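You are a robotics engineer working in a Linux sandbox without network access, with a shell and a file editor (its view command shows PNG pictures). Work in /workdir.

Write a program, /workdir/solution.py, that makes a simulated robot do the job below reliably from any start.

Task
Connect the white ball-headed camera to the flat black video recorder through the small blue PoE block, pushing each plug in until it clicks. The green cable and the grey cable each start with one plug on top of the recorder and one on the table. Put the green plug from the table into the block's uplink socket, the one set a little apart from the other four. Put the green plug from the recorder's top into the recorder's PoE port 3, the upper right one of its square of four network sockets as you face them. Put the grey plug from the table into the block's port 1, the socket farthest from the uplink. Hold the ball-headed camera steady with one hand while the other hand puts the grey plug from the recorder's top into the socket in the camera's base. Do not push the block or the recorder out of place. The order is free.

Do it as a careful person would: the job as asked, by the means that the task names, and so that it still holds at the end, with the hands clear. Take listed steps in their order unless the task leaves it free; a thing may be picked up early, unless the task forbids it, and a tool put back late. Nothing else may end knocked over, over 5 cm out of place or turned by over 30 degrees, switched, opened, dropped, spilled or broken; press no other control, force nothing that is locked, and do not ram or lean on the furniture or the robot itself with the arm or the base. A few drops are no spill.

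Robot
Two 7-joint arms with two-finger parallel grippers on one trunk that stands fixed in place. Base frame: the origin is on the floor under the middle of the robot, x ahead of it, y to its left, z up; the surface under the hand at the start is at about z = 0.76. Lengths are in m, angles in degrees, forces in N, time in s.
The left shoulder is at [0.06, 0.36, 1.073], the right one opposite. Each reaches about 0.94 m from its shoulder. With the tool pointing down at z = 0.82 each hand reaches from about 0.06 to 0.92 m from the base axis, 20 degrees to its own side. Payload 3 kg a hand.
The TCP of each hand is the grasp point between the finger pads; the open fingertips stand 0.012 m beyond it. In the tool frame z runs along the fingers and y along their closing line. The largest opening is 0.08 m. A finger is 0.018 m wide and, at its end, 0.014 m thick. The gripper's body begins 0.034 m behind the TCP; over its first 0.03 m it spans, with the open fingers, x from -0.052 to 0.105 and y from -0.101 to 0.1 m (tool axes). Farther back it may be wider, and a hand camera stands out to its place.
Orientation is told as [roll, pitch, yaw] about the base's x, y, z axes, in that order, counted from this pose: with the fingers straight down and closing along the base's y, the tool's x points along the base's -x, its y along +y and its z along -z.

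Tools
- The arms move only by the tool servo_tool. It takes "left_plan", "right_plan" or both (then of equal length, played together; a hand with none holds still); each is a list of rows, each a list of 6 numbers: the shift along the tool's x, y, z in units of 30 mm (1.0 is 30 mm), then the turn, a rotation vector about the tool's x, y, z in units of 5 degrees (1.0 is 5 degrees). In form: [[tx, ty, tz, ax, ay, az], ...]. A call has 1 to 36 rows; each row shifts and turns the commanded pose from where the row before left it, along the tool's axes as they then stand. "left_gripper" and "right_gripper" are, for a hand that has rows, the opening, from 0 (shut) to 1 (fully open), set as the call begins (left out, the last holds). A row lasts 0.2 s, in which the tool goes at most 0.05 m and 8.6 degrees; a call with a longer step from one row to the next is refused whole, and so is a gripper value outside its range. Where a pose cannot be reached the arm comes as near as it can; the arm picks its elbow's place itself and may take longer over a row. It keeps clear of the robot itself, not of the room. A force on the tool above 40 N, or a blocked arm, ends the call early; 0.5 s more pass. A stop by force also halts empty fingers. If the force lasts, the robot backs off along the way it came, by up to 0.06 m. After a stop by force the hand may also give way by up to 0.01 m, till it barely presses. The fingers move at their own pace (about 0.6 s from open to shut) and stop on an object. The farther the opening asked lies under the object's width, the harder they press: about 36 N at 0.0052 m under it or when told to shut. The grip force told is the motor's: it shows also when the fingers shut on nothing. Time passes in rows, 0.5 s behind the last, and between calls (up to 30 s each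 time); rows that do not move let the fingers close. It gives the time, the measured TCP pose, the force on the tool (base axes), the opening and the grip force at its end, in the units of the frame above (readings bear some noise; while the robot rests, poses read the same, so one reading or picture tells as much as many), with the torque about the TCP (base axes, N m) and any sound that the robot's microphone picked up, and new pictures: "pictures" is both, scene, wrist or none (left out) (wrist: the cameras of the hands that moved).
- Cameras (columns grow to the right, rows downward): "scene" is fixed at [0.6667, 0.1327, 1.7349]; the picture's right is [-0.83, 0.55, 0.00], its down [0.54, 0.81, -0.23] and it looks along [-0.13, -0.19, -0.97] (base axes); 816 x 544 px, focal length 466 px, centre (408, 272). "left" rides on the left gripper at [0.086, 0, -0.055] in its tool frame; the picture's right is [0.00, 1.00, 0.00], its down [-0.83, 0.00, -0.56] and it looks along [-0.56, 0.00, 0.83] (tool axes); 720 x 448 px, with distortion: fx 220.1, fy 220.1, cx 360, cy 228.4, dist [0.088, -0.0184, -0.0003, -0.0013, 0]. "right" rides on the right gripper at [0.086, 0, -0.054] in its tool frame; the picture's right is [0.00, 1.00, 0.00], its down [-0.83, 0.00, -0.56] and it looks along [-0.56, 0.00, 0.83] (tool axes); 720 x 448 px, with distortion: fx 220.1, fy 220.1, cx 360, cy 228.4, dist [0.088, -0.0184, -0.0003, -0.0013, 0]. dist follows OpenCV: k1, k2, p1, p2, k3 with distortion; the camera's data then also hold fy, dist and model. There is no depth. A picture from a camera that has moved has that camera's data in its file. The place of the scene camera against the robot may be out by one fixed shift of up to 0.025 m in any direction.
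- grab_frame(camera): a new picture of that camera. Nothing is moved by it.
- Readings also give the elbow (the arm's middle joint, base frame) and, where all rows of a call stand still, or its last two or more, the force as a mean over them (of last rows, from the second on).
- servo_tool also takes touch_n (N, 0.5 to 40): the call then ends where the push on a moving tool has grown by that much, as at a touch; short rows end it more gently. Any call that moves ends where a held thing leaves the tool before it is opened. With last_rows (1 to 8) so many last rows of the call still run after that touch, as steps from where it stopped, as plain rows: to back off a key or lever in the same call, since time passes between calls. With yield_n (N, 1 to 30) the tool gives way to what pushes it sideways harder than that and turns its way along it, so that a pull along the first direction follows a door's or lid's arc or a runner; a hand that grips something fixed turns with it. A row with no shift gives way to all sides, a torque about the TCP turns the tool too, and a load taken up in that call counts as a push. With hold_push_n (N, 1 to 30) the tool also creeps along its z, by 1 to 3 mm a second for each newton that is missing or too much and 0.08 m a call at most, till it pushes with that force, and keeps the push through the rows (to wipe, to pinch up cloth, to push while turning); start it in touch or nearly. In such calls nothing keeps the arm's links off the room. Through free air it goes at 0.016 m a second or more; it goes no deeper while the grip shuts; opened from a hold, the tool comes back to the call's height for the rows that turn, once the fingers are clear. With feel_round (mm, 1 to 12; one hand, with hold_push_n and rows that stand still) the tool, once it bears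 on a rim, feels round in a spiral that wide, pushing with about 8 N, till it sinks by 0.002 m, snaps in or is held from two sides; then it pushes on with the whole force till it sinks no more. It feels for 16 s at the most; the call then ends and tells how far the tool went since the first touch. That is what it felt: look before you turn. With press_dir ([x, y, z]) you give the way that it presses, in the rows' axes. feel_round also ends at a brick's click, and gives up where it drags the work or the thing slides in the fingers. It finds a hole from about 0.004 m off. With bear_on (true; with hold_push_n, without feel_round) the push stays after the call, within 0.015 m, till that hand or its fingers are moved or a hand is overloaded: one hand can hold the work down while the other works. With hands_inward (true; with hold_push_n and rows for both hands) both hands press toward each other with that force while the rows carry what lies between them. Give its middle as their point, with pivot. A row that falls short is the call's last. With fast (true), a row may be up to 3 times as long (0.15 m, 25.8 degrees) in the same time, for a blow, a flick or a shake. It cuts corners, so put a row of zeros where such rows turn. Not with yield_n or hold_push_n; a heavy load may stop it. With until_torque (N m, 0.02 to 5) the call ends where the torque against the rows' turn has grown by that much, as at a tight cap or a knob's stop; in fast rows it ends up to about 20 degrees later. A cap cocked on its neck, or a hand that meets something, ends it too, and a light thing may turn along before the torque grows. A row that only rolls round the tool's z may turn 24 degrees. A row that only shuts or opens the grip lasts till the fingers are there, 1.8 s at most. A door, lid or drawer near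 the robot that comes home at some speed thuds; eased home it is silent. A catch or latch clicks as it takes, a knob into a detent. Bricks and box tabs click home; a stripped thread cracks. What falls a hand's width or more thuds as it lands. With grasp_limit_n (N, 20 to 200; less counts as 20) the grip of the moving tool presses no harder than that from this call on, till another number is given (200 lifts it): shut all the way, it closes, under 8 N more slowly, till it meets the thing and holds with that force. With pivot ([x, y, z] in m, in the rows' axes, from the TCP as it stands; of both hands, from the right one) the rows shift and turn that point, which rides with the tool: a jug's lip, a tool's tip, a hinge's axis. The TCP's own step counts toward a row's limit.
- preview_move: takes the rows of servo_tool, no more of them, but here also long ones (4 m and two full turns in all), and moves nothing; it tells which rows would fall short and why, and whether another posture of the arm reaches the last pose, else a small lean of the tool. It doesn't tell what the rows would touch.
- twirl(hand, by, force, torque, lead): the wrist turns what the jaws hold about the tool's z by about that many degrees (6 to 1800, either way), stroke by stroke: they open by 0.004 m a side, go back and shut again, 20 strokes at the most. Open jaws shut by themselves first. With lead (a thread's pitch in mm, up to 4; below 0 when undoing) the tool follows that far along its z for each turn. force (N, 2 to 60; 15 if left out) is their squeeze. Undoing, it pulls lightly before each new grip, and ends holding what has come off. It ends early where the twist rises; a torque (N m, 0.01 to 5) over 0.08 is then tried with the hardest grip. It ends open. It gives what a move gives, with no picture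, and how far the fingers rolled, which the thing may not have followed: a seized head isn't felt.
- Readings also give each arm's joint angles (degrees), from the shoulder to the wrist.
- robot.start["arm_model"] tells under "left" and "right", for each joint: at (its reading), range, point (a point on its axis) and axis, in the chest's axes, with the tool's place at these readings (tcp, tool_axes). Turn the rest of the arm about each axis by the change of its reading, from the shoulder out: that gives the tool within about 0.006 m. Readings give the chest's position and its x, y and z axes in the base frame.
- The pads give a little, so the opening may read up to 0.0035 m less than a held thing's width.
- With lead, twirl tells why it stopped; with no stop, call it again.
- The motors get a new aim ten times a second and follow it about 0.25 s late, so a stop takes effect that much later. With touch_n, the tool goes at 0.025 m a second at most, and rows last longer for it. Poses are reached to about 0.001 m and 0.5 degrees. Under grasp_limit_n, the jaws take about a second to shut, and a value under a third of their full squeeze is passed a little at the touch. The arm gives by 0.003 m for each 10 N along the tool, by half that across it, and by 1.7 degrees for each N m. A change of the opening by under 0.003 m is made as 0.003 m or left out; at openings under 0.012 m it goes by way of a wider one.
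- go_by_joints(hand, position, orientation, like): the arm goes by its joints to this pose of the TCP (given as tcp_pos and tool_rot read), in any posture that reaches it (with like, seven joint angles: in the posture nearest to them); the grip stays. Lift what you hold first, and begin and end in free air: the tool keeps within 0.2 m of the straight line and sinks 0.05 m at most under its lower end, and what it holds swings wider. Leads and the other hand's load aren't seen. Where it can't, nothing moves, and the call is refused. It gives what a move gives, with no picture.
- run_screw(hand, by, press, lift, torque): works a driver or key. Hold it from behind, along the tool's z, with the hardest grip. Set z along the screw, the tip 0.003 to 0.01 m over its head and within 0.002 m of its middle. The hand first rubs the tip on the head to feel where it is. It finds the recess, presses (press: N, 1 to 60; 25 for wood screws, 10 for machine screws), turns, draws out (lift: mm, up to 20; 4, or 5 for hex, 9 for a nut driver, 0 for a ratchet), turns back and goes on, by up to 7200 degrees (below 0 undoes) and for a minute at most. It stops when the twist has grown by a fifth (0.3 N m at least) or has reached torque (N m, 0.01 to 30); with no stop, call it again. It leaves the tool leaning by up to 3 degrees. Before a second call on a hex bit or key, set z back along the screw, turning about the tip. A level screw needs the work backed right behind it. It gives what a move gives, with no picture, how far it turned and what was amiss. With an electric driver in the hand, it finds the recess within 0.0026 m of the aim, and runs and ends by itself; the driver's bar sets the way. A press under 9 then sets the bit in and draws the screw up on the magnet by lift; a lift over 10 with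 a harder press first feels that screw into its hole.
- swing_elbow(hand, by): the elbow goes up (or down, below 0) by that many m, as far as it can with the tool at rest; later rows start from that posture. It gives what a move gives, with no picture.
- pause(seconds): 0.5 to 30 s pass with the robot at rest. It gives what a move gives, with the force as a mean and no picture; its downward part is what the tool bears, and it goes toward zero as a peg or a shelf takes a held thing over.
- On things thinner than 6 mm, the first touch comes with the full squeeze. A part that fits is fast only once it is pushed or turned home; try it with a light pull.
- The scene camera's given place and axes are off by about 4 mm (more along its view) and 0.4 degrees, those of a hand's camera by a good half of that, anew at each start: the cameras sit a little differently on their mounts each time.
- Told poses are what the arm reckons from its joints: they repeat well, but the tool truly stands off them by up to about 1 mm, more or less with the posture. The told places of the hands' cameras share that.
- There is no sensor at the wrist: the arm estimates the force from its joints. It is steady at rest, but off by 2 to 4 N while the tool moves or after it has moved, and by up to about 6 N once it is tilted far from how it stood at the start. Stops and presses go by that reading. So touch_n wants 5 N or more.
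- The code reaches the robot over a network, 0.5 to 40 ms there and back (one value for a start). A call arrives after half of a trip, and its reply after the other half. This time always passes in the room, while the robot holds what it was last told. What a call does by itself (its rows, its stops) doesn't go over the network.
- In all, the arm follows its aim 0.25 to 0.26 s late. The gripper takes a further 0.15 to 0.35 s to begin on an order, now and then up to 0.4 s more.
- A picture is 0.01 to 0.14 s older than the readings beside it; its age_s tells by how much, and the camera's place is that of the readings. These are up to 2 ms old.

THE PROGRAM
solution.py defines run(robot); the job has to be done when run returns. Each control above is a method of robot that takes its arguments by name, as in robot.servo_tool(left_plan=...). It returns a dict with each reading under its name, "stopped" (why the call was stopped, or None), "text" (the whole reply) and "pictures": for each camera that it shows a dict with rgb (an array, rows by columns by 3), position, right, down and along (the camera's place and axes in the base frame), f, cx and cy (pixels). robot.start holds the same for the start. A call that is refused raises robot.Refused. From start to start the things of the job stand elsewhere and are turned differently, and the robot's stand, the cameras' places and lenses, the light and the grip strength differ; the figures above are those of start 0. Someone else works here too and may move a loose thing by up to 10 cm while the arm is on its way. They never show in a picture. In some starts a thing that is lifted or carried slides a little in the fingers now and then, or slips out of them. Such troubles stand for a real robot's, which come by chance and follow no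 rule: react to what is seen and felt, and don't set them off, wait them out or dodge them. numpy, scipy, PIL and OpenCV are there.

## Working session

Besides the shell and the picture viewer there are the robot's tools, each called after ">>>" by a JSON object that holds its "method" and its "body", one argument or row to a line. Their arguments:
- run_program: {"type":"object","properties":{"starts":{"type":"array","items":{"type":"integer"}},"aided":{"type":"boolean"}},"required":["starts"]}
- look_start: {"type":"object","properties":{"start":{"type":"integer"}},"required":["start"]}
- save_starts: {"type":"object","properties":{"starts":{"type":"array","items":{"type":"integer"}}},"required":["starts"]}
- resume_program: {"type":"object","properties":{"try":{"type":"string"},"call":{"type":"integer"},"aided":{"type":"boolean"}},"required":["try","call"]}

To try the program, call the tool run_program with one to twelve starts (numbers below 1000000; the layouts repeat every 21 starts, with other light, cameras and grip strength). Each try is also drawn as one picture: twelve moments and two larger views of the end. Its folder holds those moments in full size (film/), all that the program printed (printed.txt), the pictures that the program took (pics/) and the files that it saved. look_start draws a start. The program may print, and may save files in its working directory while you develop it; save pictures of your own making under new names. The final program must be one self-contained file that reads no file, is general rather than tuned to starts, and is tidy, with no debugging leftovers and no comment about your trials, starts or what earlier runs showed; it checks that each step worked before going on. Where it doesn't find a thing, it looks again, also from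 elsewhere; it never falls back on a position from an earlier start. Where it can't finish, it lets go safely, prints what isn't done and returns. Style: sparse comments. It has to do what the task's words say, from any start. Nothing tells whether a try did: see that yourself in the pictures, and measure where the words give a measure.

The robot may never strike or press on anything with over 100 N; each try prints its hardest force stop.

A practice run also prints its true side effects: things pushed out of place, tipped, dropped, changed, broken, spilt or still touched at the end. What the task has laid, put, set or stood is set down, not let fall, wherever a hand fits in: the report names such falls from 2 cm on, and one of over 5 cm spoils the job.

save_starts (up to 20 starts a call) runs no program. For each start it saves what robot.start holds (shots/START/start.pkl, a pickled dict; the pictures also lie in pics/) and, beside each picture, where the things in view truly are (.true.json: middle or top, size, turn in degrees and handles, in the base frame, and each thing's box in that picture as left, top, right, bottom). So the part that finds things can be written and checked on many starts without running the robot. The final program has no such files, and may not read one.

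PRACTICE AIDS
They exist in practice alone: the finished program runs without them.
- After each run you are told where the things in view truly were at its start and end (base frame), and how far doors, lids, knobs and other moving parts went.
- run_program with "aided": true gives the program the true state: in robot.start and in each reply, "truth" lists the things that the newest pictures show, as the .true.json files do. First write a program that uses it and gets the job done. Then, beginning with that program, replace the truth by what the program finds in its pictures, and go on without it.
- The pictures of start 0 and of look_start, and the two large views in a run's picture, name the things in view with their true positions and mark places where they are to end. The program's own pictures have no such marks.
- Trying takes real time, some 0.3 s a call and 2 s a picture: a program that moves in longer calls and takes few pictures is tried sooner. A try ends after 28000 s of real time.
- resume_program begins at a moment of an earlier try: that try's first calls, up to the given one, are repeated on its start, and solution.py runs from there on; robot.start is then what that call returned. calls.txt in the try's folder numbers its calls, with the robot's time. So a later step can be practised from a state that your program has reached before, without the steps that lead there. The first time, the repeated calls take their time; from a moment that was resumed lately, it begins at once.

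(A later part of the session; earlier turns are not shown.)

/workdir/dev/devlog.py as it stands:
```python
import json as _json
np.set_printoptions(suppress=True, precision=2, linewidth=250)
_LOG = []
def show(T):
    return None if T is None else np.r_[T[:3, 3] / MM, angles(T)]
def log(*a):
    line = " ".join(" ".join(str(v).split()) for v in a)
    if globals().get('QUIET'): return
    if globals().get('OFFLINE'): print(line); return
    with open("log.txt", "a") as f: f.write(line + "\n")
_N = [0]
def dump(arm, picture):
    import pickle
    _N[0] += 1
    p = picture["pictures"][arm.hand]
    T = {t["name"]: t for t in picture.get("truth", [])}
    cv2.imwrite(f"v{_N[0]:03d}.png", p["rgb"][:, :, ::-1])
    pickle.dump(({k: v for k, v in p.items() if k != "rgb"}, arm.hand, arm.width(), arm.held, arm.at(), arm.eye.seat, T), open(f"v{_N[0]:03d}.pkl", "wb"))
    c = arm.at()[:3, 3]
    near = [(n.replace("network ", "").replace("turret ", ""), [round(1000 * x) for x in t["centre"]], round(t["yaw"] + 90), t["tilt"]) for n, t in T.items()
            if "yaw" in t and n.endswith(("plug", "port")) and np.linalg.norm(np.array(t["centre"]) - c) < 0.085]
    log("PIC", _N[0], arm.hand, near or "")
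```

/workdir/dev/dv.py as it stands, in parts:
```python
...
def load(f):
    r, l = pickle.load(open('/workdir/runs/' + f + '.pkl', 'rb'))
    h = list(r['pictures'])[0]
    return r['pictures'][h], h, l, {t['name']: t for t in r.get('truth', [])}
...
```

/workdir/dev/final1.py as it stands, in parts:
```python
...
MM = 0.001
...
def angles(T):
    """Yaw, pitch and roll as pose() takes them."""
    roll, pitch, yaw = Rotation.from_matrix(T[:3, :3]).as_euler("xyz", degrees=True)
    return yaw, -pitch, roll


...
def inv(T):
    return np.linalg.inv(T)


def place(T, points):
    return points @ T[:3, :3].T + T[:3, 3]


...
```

```bash
cd /workdir && cat dev/x9.py dev/x10.py; cat > dev/t_xz2.py <<'EOF'
# true motion of the plug in the hand, between consecutive looks
import glob,re,sys,pickle
exec(open('/workdir/dev/dv.py').read())
for d in sorted(glob.glob('/workdir/runs/0*')):
    r=int(d.split('/')[-1][:3])
    if r<16: continue
    try: L=open(d+'/log.txt').read().splitlines()
    except: continue
    last=None; ev=''
    for i,l in enumerate(L):
        w=l.split()
        if w[0]=='connect':
            try: name={'uplink':'second green','1':'second grey','3':'first green','camera':'first grey'}[w[-3]]
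            except: name=None
            who=w[-3]; last=None; ev=''
        if w[0]=='grasp': last=None; ev=''
        if w[0] in('STRAIGHTEN','PUSH','EASE') and w[0][0] not in ev: ev+=w[0][0]
        if w[0]=='PIC' and i+1<len(L) and L[i+1].startswith('held') and name:
            n=int(w[1])
            try: p, hand, wd, held, told, seat, T = pickle.load(open(f'{d}/v{n:03d}.pkl','rb'))
            except: continue
            t=[t for k,t in T.items() if k.startswith(name) and k.endswith('plug')]
            if not t or held is None: continue
            t=t[0]
            if last is None: ref=held; first=True
            P=told@ref; c=place(inv(P),np.array(t['centre']))/MM
            now=np.r_[c,t['tilt']-90-angles(P)[1]]
            if last is not None:
                dd=now-last
                if max(abs(dd[0]),abs(dd[2]))>2 or abs(dd[3])>2.5: print(d.split('/')[-1],n,who,ev or '-',dd[[0,2,3]],'total',now[[0,2,3]])
            last=now; ev=''
EOF
python3 dev/t_xz2.py
```

```text
_pick = Job.pick
_once = set()
def _slid(self, arm, link):
    _pick(self, arm, link)
    if link not in _once:
        _once.add(link)
        P = arm.aim @ arm.held
        goal = raised(P @ nudges((0, 0, 0, 0, -20, 0), Arm.GRIP_POINT)[0] @ inv(arm.held), 0.0015)
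        if arm.reaches(goal):
            held, arm.held = arm.held, None
            arm.fingers(AJAR); arm.move(goal, pace=0.005, rest=1); arm.fingers(0)
            arm.held = held
Job.pick = _slid
_holding = Arm.holding
_home = Job.push_home
def _wedged(self, arm, link, y, z):
    if not getattr(link, 'wedged', 0):
        link.wedged = 1
        tilt = min(10, LEANS[-1] + 3 - arm.lean_on_plug()) if link.device is self.block else 7
        nose = nudges((0, 0, 0, 0, -tilt, 0), NOSE * EX)[0]
        arm.held = arm.held @ nose
        log("FAKE", tilt)
    return _home(self, arm, link, y, z)
Job.push_home = _wedged
016_start22 15 1 - [ 0.83 -0.16  2.6 ] total [1.33 0.24 1.6 ]
016_start22 33 camera - [-0.38 -0.28  2.7 ] total [0.11 0.15 3.7 ]
016_start24 27 3 - [-0.61 -0.15  3.  ] total [-1.14  0.52  8.1 ]
016_start25 15 1 - [1.07 0.65 3.3 ] total [ 1.78 -0.12  3.3 ]
016_start25 21 3 - [-0.06 -1.91  4.9 ] total [-0.83 -0.84  8.9 ]
016_start28 16 1 - [-1.33 -4.05 23.5 ] total [-0.59 -3.75 22.5 ]
016_start28 30 camera - [0.17 0.17 5.2 ] total [0.67 0.93 4.2 ]
017_start33 5 uplink - [-0.  -0.1  4. ] total [ 0.62 -0.98  5.  ]
017_start33 32 camera - [ 2.17 -0.24 14.8 ] total [ 2.24  0.76 13.8 ]
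017_start33 37 uplink - [ 0.43 -1.21 19.3 ] total [ 1.14 -1.9  20.3 ]
017_start33 56 camera - [-0.49 -0.52  4.  ] total [-0.19 -0.83  9.  ]
017_start33 85 uplink - [-1.26 -1.75 18.9 ] total [-5.31 -1.59 23.9 ]
017_start33 91 camera - [-0.23 -1.46  5.1 ] total [-0.02 -0.86  9.1 ]
018_start6 15 1 - [ 1.   -0.18  4.4 ] total [0.31 0.77 3.4 ]
019_start2 57 camera - [0.76 0.1  3.  ] total [ 1.2  -0.71 -1.  ]
020_start1 16 1 - [ 0.49 -0.81  4.  ] total [ 2.38 -0.64  3.3 ]
020_start15 45 3 - [ 2.71 -1.78 11.  ] total [ 1.83 -1.68 17.  ]
021_start1 5 uplink - [-0.22 -0.47  3.  ] total [0.63 0.69 4.  ]
021_start1 33 3 - [ 2.51 -0.8  12.1 ] total [ 1.85 -0.52 18.1 ]
021_start15 5 uplink - [-0.04  0.53  7.2 ] total [0.26 0.92 7.2 ]
022_start33 15 1 - [ 1.24 -0.08  4.7 ] total [ 1.78 -0.06  3.7 ]
022_start33 25 3 - [ 0.34 -0.8   3.9 ] total [-0.72  0.33  7.9 ]
022_start53 28 3 - [ 0.89 -0.7   3.5 ] total [0.66 0.23 7.8 ]
022_start71 25 3 - [ 0.74 -1.61  6.  ] total [ 0.41 -0.38 11.  ]
022_start71 34 camera - [-1.78 -1.18  3.  ] total [-1.33 -0.49  1.3 ]
023_start1 34 1 P [-0.16  0.52  3.1 ] total [1.71 1.66 2.4 ]
023_start1 54 camera - [-2.43 -1.31  1.  ] total [-2.17 -0.18  7.  ]
023_start15 43 camera - [ 0.04 -0.29  2.9 ] total [ 1.18  1.68 -4.1 ]
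023_start15 45 camera - [ 0.45 -0.58 -3.7 ] total [ 2.24  0.92 -7.1 ]
024_start12 5 uplink - [ 0.97  0.7  16.3 ] total [ 1.29  0.21 17.3 ]
024_start12 33 uplink - [0.39 0.21 4.  ] total [-0.55  0.11  9.7 ]
024_start42 15 1 - [-0.8 -3.9 13. ] total [ 0.3  -2.98 12.  ]
024_start42 24 1 P [ -0.73  -2.23 -15.6 ] total [-0.52 -5.01 -3.3 ]
024_start42 25 1 - [ -2.45  -3.8  -25.1 ] total [ -2.98  -8.81 -28.4 ]
026_start11 5 uplink - [0.96 0.19 3.6 ] total [0.28 0.61 4.6 ]
026_start11 49 camera - [0.32 0.92 3.5 ] total [1.36 2.08 2.5 ]
026_start12 5 uplink - [ 0.38 -0.22  2.9 ] total [ 1.02 -0.71  4.9 ]
026_start12 37 camera - [0.27 0.38 2.9 ] total [0.46 1.02 1.9 ]
026_start16 19 1 - [0.05 0.76 7.7 ] total [0.57 1.68 6.9 ]
026_start16 37 camera - [ 3.    0.16 21.8 ] total [ 3.71  1.39 20.8 ]
026_start16 45 camera - [1.72 0.12 4.  ] total [-0.07  0.31 11.  ]
027_start73 22 1 - [ 0.13 -0.34  4.2 ] total [ 0.76 -0.93  3.6 ]
027_start76 5 uplink - [ 0.65 -1.21 20.3 ] total [ 0.76 -1.   21.3 ]
027_start76 21 3 - [ 2.44 -2.72 10.2 ] total [ 3.15 -1.35 14.2 ]
027_start78 33 camera - [-0.1  0.5  4. ] total [-0.81  1.4   3.  ]
027_start79 21 3 - [ 0.89 -0.42  3.1 ] total [0.82 0.05 7.2 ]
027_start86 16 1 - [-0.57 -0.04  2.6 ] total [-0.08  1.28  1.8 ]
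027_start86 25 3 - [ 2.81 -2.02  8.6 ] total [ 2.79 -1.   13.6 ]
028_start75 34 1 - [-0.16 -2.27 25.2 ] total [-0.1  -1.25 24.2 ]
028_start96 34 camera - [0.77 0.19 4.7 ] total [1.47 1.07 3.7 ]
029_start112 5 uplink - [0.63 0.88 4.3 ] total [0.97 1.26 5.3 ]
029_start112 25 3 - [ 0.92 -0.64  3.3 ] total [-0.66  0.74  7.3 ]
029_start117 5 uplink - [ 1.05 -1.19 23.5 ] total [ 1.13 -1.44 24.5 ]
029_start117 17 1 P [0.05 0.4  4.6 ] total [0.79 0.86 3.5 ]
029_start117 18 1 - [ 0.37 -0.49  2.5 ] total [1.16 0.37 6.  ]
029_start117 24 3 - [0.72 0.45 5.  ] total [0.06 1.31 9.  ]
034_start121 5 uplink - [-0.17 -1.11 13.8 ] total [-0.58 -0.1  14.8 ]
034_start121 25 3 - [ 1.13 -1.57  6.3 ] total [ 0.33 -0.27 10.3 ]
034_start121 40 3 - [ 0.64 -0.82  4.1 ] total [-0.    0.32 10.1 ]
034_start121 48 camera - [-0.59 -1.44  4.7 ] total [ 0.02 -0.78  3.7 ]
034_start126 15 1 - [-0.26 -0.44  2.7 ] total [1.32 0.55 1.7 ]
034_start126 52 camera PE [-8.23 -4.84 -7.4 ] total [-13.7   -4.49  -4.4 ]
034_start126 59 camera - [ 0.04 -0.51 12.5 ] total [-1.09 -0.66  9.5 ]
034_start126 67 camera - [ 0.87 -1.13  6.3 ] total [1.73 0.16 9.3 ]
035_start113 5 uplink - [ 0.23 -0.5  19.7 ] total [ 0.6 -0.4 20.7]
035_start113 7 uplink S [  0.46  -0.03 -14.9 ] total [ 0.9 -0.4  5.9]
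035_start113 24 1 - [ 0.14 -0.67 20.2 ] total [ 0.59 -0.83 19.2 ]
035_start113 39 3 - [ 0.35 -0.6  19.7 ] total [-0.22 -0.18 23.7 ]
035_start113 41 3 S [  0.05  -0.64 -20.9 ] total [-0.3  -0.36  3.  ]
035_start120 5 uplink - [ 1.53  1.24 19.6 ] total [ 1.62  2.09 20.6 ]
035_start120 7 uplink S [ 0.05 -0.41 -9.8 ] total [ 1.18  1.4  11.2 ]
035_start120 18 1 - [ 0.72 -1.03 20.  ] total [ 0.99 -0.19 19.  ]
035_start120 21 1 S [ -0.39  -0.14 -11.  ] total [1.2  0.15 7.9 ]
035_start120 32 3 - [ 1.04 -0.38 19.  ] total [-0.25  0.97 23.  ]
035_start120 34 3 S [  0.25  -0.22 -13.4 ] total [-0.74  0.85 10.3 ]
035_start120 49 camera - [ 0.47  0.69 20.2 ] total [ 0.32  2.01 19.2 ]
035_start120 51 camera S [ 0.43 -0.49 -4.8 ] total [ 0.17  1.42 13.9 ]
035_start120 54 camera S [ -0.18  -0.99 -10.2 ] total [0.15 0.94 4.  ]
036_start120 5 uplink - [-0.15  0.29 19.5 ] total [-0.08  1.02 20.5 ]
036_start120 7 uplink S [  0.37  -0.35 -20.  ] total [0.3  0.78 1.  ]
036_start120 18 1 - [ 1.    0.29 19.2 ] total [ 1.09  1.14 18.2 ]
036_start120 20 1 S [  0.42   0.05 -17.9 ] total [0.72 0.28 0.9 ]
036_start120 31 3 - [ 0.42 -0.52 20.3 ] total [-0.18  0.92 24.3 ]
036_start120 33 3 S [ -0.65   0.34 -21.7 ] total [-0.34  1.59  2.3 ]
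036_start120 42 camera - [ 1.08 -0.01 20.3 ] total [ 1.17  1.25 19.3 ]
036_start120 44 camera S [  0.21  -1.17 -17.6 ] total [0.99 0.76 1.1 ]
036_start127 5 uplink - [ 0.52  0.03 20.2 ] total [-0.42 -0.02 21.2 ]
036_start127 7 uplink S [ -0.43  -0.52 -21.1 ] total [-0.6 -0.7 -0. ]
036_start127 22 1 - [ 0.74  0.04 20.3 ] total [ 0.1  -0.04 19.3 ]
036_start127 24 1 S [ -0.8   -0.83 -18.8 ] total [-0.85 -0.37 -0.2 ]
036_start127 35 3 - [ 0.62 -0.57 19.6 ] total [ 1.11  0.67 23.6 ]
036_start127 37 3 S [ -0.36  -0.02 -26.2 ] total [ 0.47  0.56 -2.1 ]
036_start127 47 camera - [ 1.62 -1.11 19.9 ] total [ 0.7   0.45 22.9 ]
036_start127 49 camera S [ 0.53  1.27 -5.8 ] total [ 0.55  1.66 18.  ]
036_start127 55 camera S [-0.   0.4  2.9] total [-0.18  2.7  21.8 ]
036_start127 72 3 S [  0.05   0.25 -19.  ] total [-2.75  6.4  22.8 ]
037_start113 5 uplink - [ 0.56  0.24 20.3 ] total [ 1.12  0.33 20.3 ]
037_start113 7 uplink S [ -0.13  -0.65 -20.  ] total [ 0.46 -0.17  1.  ]
037_start113 19 1 - [ 0.5  0.2 20. ] total [ 1.09  0.04 19.  ]
037_start113 35 3 - [-0.7  -0.55 20.6 ] total [-0.59  0.17 24.6 ]
037_start113 37 3 S [ -1.    -0.44 -27.8 ] total [-1.63  0.08 -3.8 ]
037_start126 5 uplink - [ 0.87 -0.14 19.4 ] total [ 1.48  0.9  20.4 ]
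037_start126 7 uplink S [ -0.53  -0.45 -19.1 ] total [0.47 0.84 1.2 ]
037_start126 18 1 - [ 0.22  0.03 20.5 ] total [ 0.5   1.14 19.5 ]
037_start126 20 1 - [ 0.35 -0.62  3.2 ] total [ 1.43  0.3  23.1 ]
037_start126 21 1 S [ -1.06   0.03 -22.2 ] total [0.37 0.33 0.9 ]
037_start126 32 3 - [ 0.45  0.02 20.5 ] total [-0.28  1.25 24.5 ]
037_start126 34 3 S [ -0.65  -0.02 -24.9 ] total [-0.98  0.54 -1.2 ]
037_start126 43 camera - [ 0.73 -0.1  26.4 ] total [ 1.36  0.93 25.4 ]
037_start126 45 camera S [ -0.35  -0.73 -23.7 ] total [ 1.58 -0.59  1.  ]
037_start127 5 uplink - [ 0.92  0.45 20.2 ] total [ 0.11  0.35 21.2 ]
037_start127 7 uplink S [ -0.28  -0.71 -21.  ] total [-0.56 -0.37  0.1 ]
037_start127 18 1 - [ 0.68 -0.21 19.9 ] total [ 0.16 -0.43 18.9 ]
037_start127 30 3 - [ 1.04 -1.22 19.4 ] total [ 0.8  -0.12 23.4 ]
037_start127 32 3 S [ -0.66   0.15 -26.  ] total [ 0.08  0.25 -2.2 ]
037_start127 42 camera - [ 2.07 -0.14 20.2 ] total [ 1.07  1.17 24.2 ]
037_start127 44 camera S [  0.37   0.2  -15.1 ] total [1.29 1.65 9.7 ]
037_start130 5 uplink - [ 0.97  1.24 20.  ] total [ 1.16  1.3  21.  ]
037_start130 7 uplink S [ -0.71  -0.45 -13.2 ] total [0.65 0.62 7.8 ]
037_start130 24 3 - [ 0.18 -1.57 23.6 ] total [ 0.19 -0.9  27.6 ]
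037_start130 26 3 S [ -0.67  -0.27 -27.  ] total [-0.01 -0.76 -0.1 ]
037_start130 35 camera - [ 1.    0.42 19.8 ] total [ 0.93  0.53 18.8 ]
037_start130 37 camera S [ -1.32  -1.08 -17.9 ] total [-0.19 -0.43  1.1 ]
038_start129 31 3 - [ 0.63 -0.85  4.  ] total [0.76 0.33 9.  ]
038_start131 18 1 - [-0.6 -0.2  4. ] total [-0.36  0.4   2.8 ]
038_start131 38 camera - [0.2 1.  2.7] total [0.76 0.74 0.6 ]
039_start138 5 uplink - [ 0.56 -0.35 23.7 ] total [-0.49 -0.23 24.7 ]
039_start138 7 uplink S [ -0.52   0.81 -19.  ] total [-0.73 -0.46  5.1 ]
039_start138 39 camera - [-1.63 -2.77 17.4 ] total [-1.62 -1.57 16.4 ]
039_start138 41 camera S [ -0.24   0.23 -15.6 ] total [-1.66 -1.48  1.  ]
039_start138 45 camera PE [-1.32  3.   -1.3 ] total [-3.03  1.87  0.3 ]
040_start140 7 uplink - [ 0.05 -0.04  4.7 ] total [0.26 0.79 6.5 ]
040_start140 19 3 - [ 0.44 -1.71  4.4 ] total [ 0.32 -0.52  8.4 ]
040_start140 27 camera - [0.62 0.42 4.5 ] total [0.87 1.32 3.5 ]
040_start143 25 3 - [ 1.11 -1.31  9.3 ] total [ 0.82 -0.06 13.3 ]
040_start143 28 3 S [ -0.32  -0.39 -16.8 ] total [ 0.28 -0.33 -3.1 ]
040_start144 5 uplink - [ 0.77 -0.09  4.6 ] total [0.79 0.69 5.6 ]
040_start146 17 1 - [ 0.16 -0.23  2.8 ] total [0.57 0.36 2.1 ]
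042_start211 20 1 P [0.52 0.21 3.1 ] total [0.8  1.16 3.1 ]
042_start211 46 camera - [-1.81 -2.48 14.2 ] total [-2.49 -1.62 15.2 ]
042_start211 47 camera - [ 1.34 -1.62  4.  ] total [-1.15 -3.24 19.2 ]
042_start211 48 camera S [ -1.19   1.68 -19.1 ] total [-2.34 -1.56  0.1 ]
042_start211 69 camera S [0.94 1.25 6.4 ] total [-2.04 -1.32  5.1 ]
```

```bash
cd /workdir && cat > dev/t_xz3.py <<'EOF'
import glob,re,sys,pickle
exec(open('/workdir/dev/dv.py').read())
for d in sorted(glob.glob('/workdir/runs/0*')):
    if int(d.split('/')[-1][:3])<26: continue
    try: L=open(d+'/log.txt').read().splitlines()
    except: continue
    for i,l in enumerate(L):
        w=l.split()
        if w[0]=='connect':
            name={'uplink':'second green','1':'second grey','3':'first green','camera':'first grey'}[w[-3]]; st=0; who=w[-3]; att=0
        if w[0]=='STRAIGHTEN': st+=1
        if w[0]=='PUSH' and w[1]=='4':
            att+=1
            j=i-1
            while not L[j].startswith('PIC'): j-=1
            n=int(L[j].split()[1])
            p, hand, wd, held, told, seat, T = pickle.load(open(f'{d}/v{n:03d}.pkl','rb'))
            t=[t for k,t in T.items() if k.startswith(name) and k.endswith('plug')]
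            if not t or held is None: continue
            t=t[0]; e=place(inv(told@held),np.array(t['centre']))/MM
            k=i; ok='miss'; last=None
            while k<len(L) and not L[k].startswith(('track','connect','find')):
                if L[k].startswith('PUSH'): last=L[k]
                if L[k].startswith('PUSH') and L[k].split()[-1]!='0': ok='click@'+L[k].split()[1]
                if L[k].startswith('EASE'): ok='ease'+L[k].split()[-1]; break
                k+=1
            if ok=='miss' or att>1: print(d.split('/')[-1],who,'att',att,'st',st,e,t['tilt']-90,ok,last[:110])
EOF
python3 dev/t_xz3.py; awk '/connect the grey plug from the recorder/{f=1} f' runs/034_start126/log.txt | cut -c1-170 | head -60
```

```text
027_start73 1 att 1 st 0 [ 0.9  -0.53  0.24] -1 miss PUSH 8 nose [ 7.62 0.41 -1.46] reached 0.5 lag 0.4 shoved 7.2 F [-1.99 1.21 0. ] 0
027_start73 1 att 2 st 0 [ 0.53 -0.62 -0.67] -1 click@14 PUSH 14 nose [13.81 -0.16 -1.06] reached 12.4 lag 0.2 shoved 1.4 F [-3.38 1.43 2.7 ] 1
027_start74 camera att 1 st 0 [-0.68 -0.34  0.24] 0 miss PUSH 8 nose [ 4.02 0.85 -2.08] reached 4.0 lag 4.0 shoved 0.0 F [-11.11 -0.13 1.85] 0
027_start74 camera att 2 st 0 [-0.02 -0.07  0.29] -1 click@14 PUSH 14 nose [13.38 -0.54 -1.04] reached 13.4 lag 0.6 shoved 0.0 F [-6.32 -1.45 0.67] 1
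027_start85 1 att 1 st 0 [1.04 0.8  0.86] -1 miss PUSH 8 nose [ 7.52 0.31 -1.14] reached 0.7 lag 0.5 shoved 6.9 F [-1.7 0.71 2.3 ] 0
027_start85 1 att 2 st 0 [0.4  0.32 0.21] 0 click@14 PUSH 14 nose [14.02 0.1 -0.87] reached 13.2 lag 0.0 shoved 0.8 F [-3.1 -0.17 0.3 ] 1
027_start85 3 att 1 st 0 [ 0.66 -0.16  0.39] 0 miss PUSH 4 nose [ 1.21 -0.8 -1.13] reached 1.2 lag 2.8 shoved 0.0 F [-5.81 -0.44 0.81] 0
027_start85 3 att 2 st 0 [ 0.32 -0.12  0.75] 0 click@14 PUSH 14 nose [13.58 -0.28 -1.35] reached 13.6 lag 0.4 shoved 0.0 F [ 1.12 3.59 -3.8 ] 1
027_start88 uplink att 1 st 0 [0.47 0.21 0.1 ] 0 miss PUSH 8 nose [ 8.11 0.48 -0.87] reached 4.3 lag -0.1 shoved 3.8 F [-3.3 0.08 1.3 ] 0
028_start89 camera att 1 st 0 [-1.95  0.34 -0.97] 0 miss PUSH 8 nose [ 3.96 0.69 -0.49] reached 4.0 lag 4.0 shoved 0.0 F [-10.11 -3.45 2.68] 0
028_start89 camera att 2 st 0 [-1.17  0.11  0.04] 0 miss PUSH 8 nose [ 3.95 1.85 -1.05] reached 3.9 lag 4.1 shoved 0.0 F [-9.48 -1.55 -0.33] 0
028_start89 camera att 3 st 0 [-1.05  0.27 -0.45] -1 click@16 PUSH 16 nose [15.27 -0.09 -1.65] reached 15.3 lag 0.7 shoved 0.0 F [-3.61 1.03 -1.41] 1
029_start117 1 att 1 st 0 [ 0.84 -0.64  0.11] -1 miss PUSH 8 nose [ 7.95 -0.31 -1.04] reached 0.2 lag 0.1 shoved 7.7 F [-4.2 1.71 1. ] 0
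035_start113 uplink att 1 st 1 [ 0.28 -0.16  0.59] 0 miss PUSH 8 nose [ 7.66 -0.38 -1.77] reached 4.1 lag 0.3 shoved 3.6 F [ 0.1 -0.1 -1.1] 0
035_start113 uplink att 2 st 1 [-0.02 -0.43 -0.01] 0 click@15 PUSH 15 nose [17.1 -0.28 -1.38] reached 14.1 lag 0.1 shoved 3.0 F [-1.5 0.1 0.3] 1
035_start120 3 att 1 st 1 [-0.68  0.29  0.66] 1 miss PUSH 8 nose [ 2.57 -1.51 -2.53] reached 2.6 lag 5.4 shoved 0.0 F [-16.11 1.38 1.32] 0
035_start120 3 att 2 st 1 [-0.81  0.11  1.21] 1 miss PUSH 4 nose [ 1.63 -0.53 -1.45] reached 1.6 lag 2.4 shoved 0.0 F [-6.73 -0.9 -0.09] 0
035_start120 3 att 3 st 1 [-0.88  0.44  1.09] 1 click@14 PUSH 14 nose [13.68 -0.03 -1.25] reached 13.7 lag 0.3 shoved 0.0 F [ 0.4 -0.65 -1.7 ] 1
036_start127 uplink att 1 st 1 [-0.68 -0.6   0.08] -1 miss PUSH 4 nose [ 3.52 0.41 -0.96] reached -0.1 lag 0.5 shoved 3.6 F [-2.91 -2.28 2.1 ] 0
036_start127 uplink att 2 st 1 [-0.78 -0.35 -0.63] -1 click@14 PUSH 14 nose [14.69 0.24 -1.15] reached 13.3 lag 0.4 shoved 1.4 F [-2.72 -0.62 1.7 ] 1
036_start127 3 att 1 st 1 [-0.4   0.84 -0.14] 0 miss PUSH 14 nose [ 9.68 -1.04 -0.62] reached 9.7 lag 4.3 shoved 0.0 F [-16.11 0.5 4.9 ] 0
038_start113 camera att 1 st 0 [ 1.94 -0.46 -0.24] -1 miss PUSH 4 nose [1.21 0.88 1.6 ] reached 1.2 lag 2.8 shoved 0.0 F [-10.96 -1.13 7.8 ] 0
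038_start113 camera att 2 st 0 [ 2.19 -0.1   0.07] 0 click@14 PUSH 14 nose [13.23 -0.04 -0.81] reached 13.2 lag 0.8 shoved 0.0 F [-3.95 -0.16 0.19] 1
038_start129 camera att 1 st 0 [0.54 0.24 0.35] 0 miss PUSH 14 nose [9.78 2.77 0.49] reached 9.8 lag 4.2 shoved 0.0 F [-12.48 0.7 4.58] 0
038_start129 camera att 2 st 0 [ 0.8   0.57 -0.07] 0 click@14 PUSH 14 nose [14.2 0.41 -1.2 ] reached 14.2 lag -0.2 shoved 0.0 F [-0.89 1.97 -1.51] 1
039_start127 camera att 1 st 0 [ 0.87 -0.49  0.32] -1 miss PUSH 8 nose [ 5.41 0.82 -0.05] reached 5.4 lag 2.6 shoved 0.0 F [-3.39 1.79 3.89] 0
039_start138 camera att 2 st 1 [-2.88 -0.09  0.26] -1 ease0 PUSH 16 nose [15.59 0.04 -1.2 ] reached 15.6 lag 0.4 shoved 0.0 F [-3.17 2.13 -2.31] 0
040_start139 1 att 1 st 0 [ 0.23 -0.32 -0.27] -1 miss PUSH 4 nose [ 3.72 -0.23 -1.2 ] reached 1.0 lag 0.3 shoved 2.7 F [-3.21 -1.59 0.5 ] 0
040_start139 1 att 2 st 0 [ 0.42 -0.43 -0.68] 0 click@14 PUSH 14 nose [15.89 -0.1 -1.64] reached 13.6 lag 0.0 shoved 2.3 F [-3.68 -1.05 0.6 ] 1
040_start144 uplink att 1 st 0 [0.66 0.51 0.42] 0 miss PUSH 8 nose [ 7.55 -0.62 -1.8 ] reached 1.7 lag 0.5 shoved 5.9 F [-1.79 -1.41 -0.31] 0
040_start144 uplink att 2 st 0 [ 0.52 -0.13  0.77] 0 miss PUSH 4 nose [ 3.1 0.13 -1.09] reached 1.5 lag 0.9 shoved 1.6 F [-2.11 -0.32 -0.5 ] 0
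040_start144 uplink att 3 st 0 [0.1  0.05 0.24] 0 click@14 PUSH 14 nose [17.24 -0.25 -1.39] reached 12.9 lag -0.2 shoved 4.3 F [-1.08 -2.94 -0.8 ] 1
040_start145 1 att 1 st 0 [-0.29 -0.47 -0.24] -1 miss PUSH 4 nose [ 3.49 0.35 -1.45] reached 0.6 lag 0.5 shoved 2.9 F [-2.89 1.12 -0.3 ] 0
040_start145 1 att 2 st 0 [-0.11 -0.28 -0.95] -1 click@14 PUSH 14 nose [14.32 0.01 -0.77] reached 12.7 lag 0.3 shoved 1.7 F [-5.03 1.31 2.39] 1
040_start148 3 att 1 st 0 [-0.13  0.33 -0.2 ] 0 miss PUSH 8 nose [ 2.57 -0.78 -1.98] reached 2.6 lag 5.4 shoved 0.0 F [-14.66 0.47 2.41] 0
040_start148 3 att 2 st 0 [-0.63  0.1  -0.23] 0 click@14 PUSH 14 nose [14.33 0.16 -1.62] reached 14.3 lag -0.3 shoved 0.0 F [ 1.77 -0.26 -1. ] 1
042_start211 1 att 1 st 0 [0.22 0.42 0.13] 0 miss PUSH 8 nose [ 8.12 0.27 -1.13] reached 0.6 lag -0.1 shoved 7.5 F [-2.4 0.81 -1.1 ] 0
042_start211 1 att 2 st 0 [ 0.5  -0.36  0.57] 0 miss PUSH 4 nose [ 3.74 0.1 -0.41] reached 0.2 lag 0.3 shoved 3.6 F [-1.63 -1.01 -1.8 ] 0
042_start211 1 att 3 st 0 [0.05 0.3  0.25] 0 miss PUSH 4 nose [ 3.95 -0.29 -1.3 ] reached 0.2 lag 0.1 shoved 3.7 F [-1.75 -0.58 -0.3 ] 0
042_start211 1 att 4 st 0 [1.02 0.47 0.06] 0 click@14 PUSH 14 nose [14.82 0.92 -1.26] reached 13.1 lag -0.1 shoved 1.8 F [ 0.4 -0.76 -1.1 ] 1
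042_start211 camera att 1 st 1 [-3.75  0.44  1.06] 0 miss PUSH 14 nose [ 8.57 1.58 -0.29] reached 8.6 lag 5.4 shoved 0.0 F [-12.58 0.86 -1.92] 0
042_start211 camera att 2 st 2 [-4.72 -0.06  1.77] -1 miss PUSH 14 nose [ 8.8 1.82 -0.37] reached 8.8 lag 5.2 shoved 0.0 F [-13.14 0.07 -3.04] 0
042_start211 camera att 3 st 2 [-3.91  0.69  0.9 ] -1 miss PUSH 14 nose [ 9.18 1.5 -0.43] reached 9.2 lag 4.8 shoved 0.0 F [-11.7 0.83 -3.53] 0
042_start211 camera att 4 st 2 [-4.2   0.59  1.24] -1 miss PUSH 14 nose [ 8.87 2.09 -0.36] reached 8.9 lag 5.1 shoved 0.0 F [-13.76 0.1 -2.93] 0
042_start211 camera att 5 st 2 [-4.76  0.05  1.79] -1 miss PUSH 14 nose [ 8.41 1.02 -0.49] reached 8.4 lag 5.6 shoved 0.0 F [-11.97 -0.31 -3.64] 0
connect the grey plug from the recorder in the camera right 20
go left 169.1 [ 450. 420. 1000. 0. -0. 0.] err [0.7 0.1 0.1] 0.2 F [ 1.5 -2.7 1.4] 0.0796 0.0    
go right 172.0 [ 718.82 -229.63 871.9 0.32 -0. 0. ] err [ 0.38 0.23 -0.4 ] 0.2 F [ 1.9 -1.3 0. ] 0.0478 0.0    
PIC 30 right [('first grey plug', [670, -230, 812], 0, 89)]
pick [ 669.64 -229.94 811.02 -0.06 -0. 0. ] 0.92 grey
room 0 20 -0.0
go right 175.1 [ 661.58 -229.93 838.88 -0.06 20. 0. ] err [-0.38 0.43 0.22] 0.1 F [1. 0.3 1.2] 0.0278 0.1    
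grasp 20
go right 176.9 [ 661.58 -229.93 821.88 -0.06 20. 0. ] err [-0.18 0.33 -0.38] 0.1 F [1. 0.8 1.2] 0.0278 0.0    
go right 178.7 [ 661.6 -229.89 821.89 -0.08 19.96 -0.04] err [-0.2 0.29 -0.29] 0.1 F [1.3 0.8 1.4] 0.0124 28.2    
PIC 31 right [('third poe port', [625, -294, 791], 35, 90), ('first grey plug', [670, -230, 812], 0, 89)]
held [ 0.01 0. 0.18 -0. -0.94 -0. ] nose [ 0.01 0. -0.19] 0.7 1.0
grip 15 -5.8 4.3 -4.2
go right 184.4 [501.9 -31.5 817.86 5.04 20.84 -0.1 ] err [-0.1 0.5 0.14] 0.2 F [-0.4 0.5 1.8] 0.0124 27.9    
go left 193.0 [ 660.93 204.17 930. -175.02 20. 15. ] err [-0.13 -0.47 0.1 ] 0.3 F [ 0.8 -2.6 0.9] 0.0796 0.0    
go left 195.7 [ 650.98 0.19 875.78 -175.02 20. 15. ] err [-0.28 -0.29 -0.28] 0.2 F [0.6 1. 0.2] 0.0796 0.0    
PIC 32 left 
hold [625.46 -21.78 760.37 4.98 -0. 0. ] 0.97 20
go left 196.7 [ 643.62 -7.98 853.16 -175.02 20. 15. ] err [-0.02 -0.12 0.24] 0.3 F [1.4 0.3 1.6] 0.0796 0.0    
go left 199.3 [ 631.35 -19.44 816.86 -175.02 20. 15. ] err [ 0.75 -0.16 0.64] 0.2 F [0.4 0.1 2. ] 0.0796 0.1    
go left 201.0 [ 631.35 -19.45 816.84 -175.05 20.02 14.97] err [ 0.45 -0.05 0.66] 0.3 F [ 2. -0.4 3.2] 0.0706 28.0    
go right 202.5 [512.35 -56.73 817.93 5.04 20.84 -0.1 ] err [ 0.35 -0.57 0.57] 0.2 F [-0.6 2.6 0.3] 0.0124 28.0    
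PIC 33 right [('first grey plug', [522, -56, 808], 5, 90), ('camera port', [572, -26, 771], 5, 90)]
held [-0. 0.02 0.05 0.01 -0.27 -0. ] nose [-0. 0.03 -0.05] 0.64 1.0
go right 204.9 [507.97 -6.94 817.83 5.03 21.11 -0.1 ] err [ 0.13 -0.26 -0.43] 0.1 F [ 0.7 -1.7 -0.7] 0.0124 27.8    
PIC 34 right [('first grey plug', [517, -7, 808], 5, 90), ('camera port', [572, -26, 771], 5, 90)]
held [ 0.01 -0.07 -0. -0.02 0.12 0. ] nose [ 0.01 -0.08 0.04] 0.66 1.0
track camera [563.21 -26.92 770.32 5.06 -0.14 -0.01] 0.76 2 0.2
grip 15 -6.0 4.3 -4.2
go right 207.2 [520.45 -30.67 780.41 5.14 20.85 -0.12] err [ 0.55 -0.03 0.09] 0.3 F [-0.2 0.5 0.6] 0.0124 28.4    
PIC 35 right [('first grey plug', [530, -30, 771], 5, 90), ('camera port', [572, -26, 771], 5, 90)]
held [-0. 0.02 0.01 0.01 0.1 -0. ] nose [-0. 0.02 0.05] 0.7 1.0
track camera [561.77 -26.85 771.08 5.21 -0.08 0.05] 0.78 3 0.23
centre [-0.11 -0.02] 1.0
grip 15 -5.9 4.3 -4.2
TROUBLE forced
go left 209.3 [ 631.35 -19.45 816.84 -175.05 20.02 14.97] err [0.45 0.05 0.46] 0.4 F [ 1.8 -1.8 3.5] 0.08 0.2    
go left 210.8 [ 649.78 -2.29 871.3 -175.05 20.02 14.97] err [-0.18 0.19 -0.2 ] 0.3 F [ 2.7 -2.4 -0.5] 0.08 0.0    
go left 213.1 [ 679.66 220.43 929.96 -175.05 20.02 14.97] err [ 0.54 -0.13 -0.06] 0.3 F [-0.8 0. 0.8] 0.08 0.1    
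go left 221.7 [ 450. 420. 1000. 0. -0. 0.] err [-0.2 0. -0.1] 0.2 F [0.3 0.1 0.1] 0.08 0.1    
go right 227.0 [ 644.26 -217.97 846.88 -25.25 20. -0. ] err [0.14 0.27 0.32] 0.1 F [0.5 1.2 2.2] 0.0124 28.0    
go right 229.9 [ 662.35 -226.5 823.88 -25.25 20. -0. ] err [ 0.05 -0. -0.18] 0.2 F [0.8 1.6 1.7] 0.0124 27.2    
go right 232.2 [ 662.32 -226.49 823.86 -25.25 20.05 -0.03] err [-0.02 0.09 -0.26] 0.2 F [0.7 1.6 1.8] 0.0716 0.0    
go right 233.7 [ 662.32 -226.49 873.86 -25.25 20.05 -0.03] err [-0.12 -0.71 -0.46] 0.2 F [ 0.3 1. -1.7] 0.0716 0.0    
go right 237.2 [ 450. -420. 1000. 0. -0. 0.] err [-0.1 -0.1 0.2] 0.3 F [ 1.8 1.8 -1.4] 0.0716 0.0    
go left 240.5 [ 620. 210. 1000. 0. -8. 0.] err [0.6 0. 0. ] 0.2 F [-0.9 -2.8 2.2] 0.08 0.0    
go right 244.4 [ 620. -210. 1000. 0. -8. 0.] err [ 0.2 0. -0.2] 0.3 F [-0.1 -0.4 0.3] 0.0796 0.0    
PIC 36 left 
PIC 37 right 
find PoE block [874. 202.18 759.72 -0.11 -0. 0. ] 0.91
find recorder [ 808.41 -321.74 758.68 35.01 -0. -0. ] 0.67
find camera [625.35 -20.98 760.59 5.25 0. -0. ] 0.87
plug grey [823.01 249.28 764.92 0.98 -0. -0. ] 0.85
plug green [824.7 157.98 765.03 2.8 -0. 0. ] 0.82
plug grey [ 662.8 -205.84 812.06 -48.42 0. 0. ] 0.9
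plug green [ 692.31 -355.98 812. 10.68 0. 0. ] 0.86
connect the green plug from the recorder in its port 3 right 14
go left 253.7 [ 450. 420. 1000. 0. -0. 0.] err [0. 0.2 0.1] 0.2 F [ 0.7 -2.7 1.1] 0.08 0.1    
go right 257.0 [ 741.44 -346.71 872. 10.68 0. 0. ] err [-0.04 0.21 0.4 ] 0.2 F [1. 1.1 0.3] 0.0476 0.1    
PIC 38 right [('first green plug', [692, -356, 813], 13, 96)]
```

```bash
cd /workdir && ls runs/042_start211/film; python3 - <<'EOF'
import cv2,numpy as np
ims=[cv2.imread(f'runs/042_start211/v{n:03d}.png') for n in (45,51,57,69,72,85)]
ims=[cv2.resize(i[::-1,::-1],None,fx=1.0,fy=1.0) for i in ims]
cv2.imwrite('view/a.png',np.vstack([np.hstack(ims[i:i+2]) for i in (0,2,4)]))
EOF
```

```text
00_0s.png
01_27s.png
02_53s.png
03_78s.png
04_105s.png
05_133s.png
06_172s.png
07_224s.png
08_276s.png
09_326s.png
10_403s.png
11_498s.png
```

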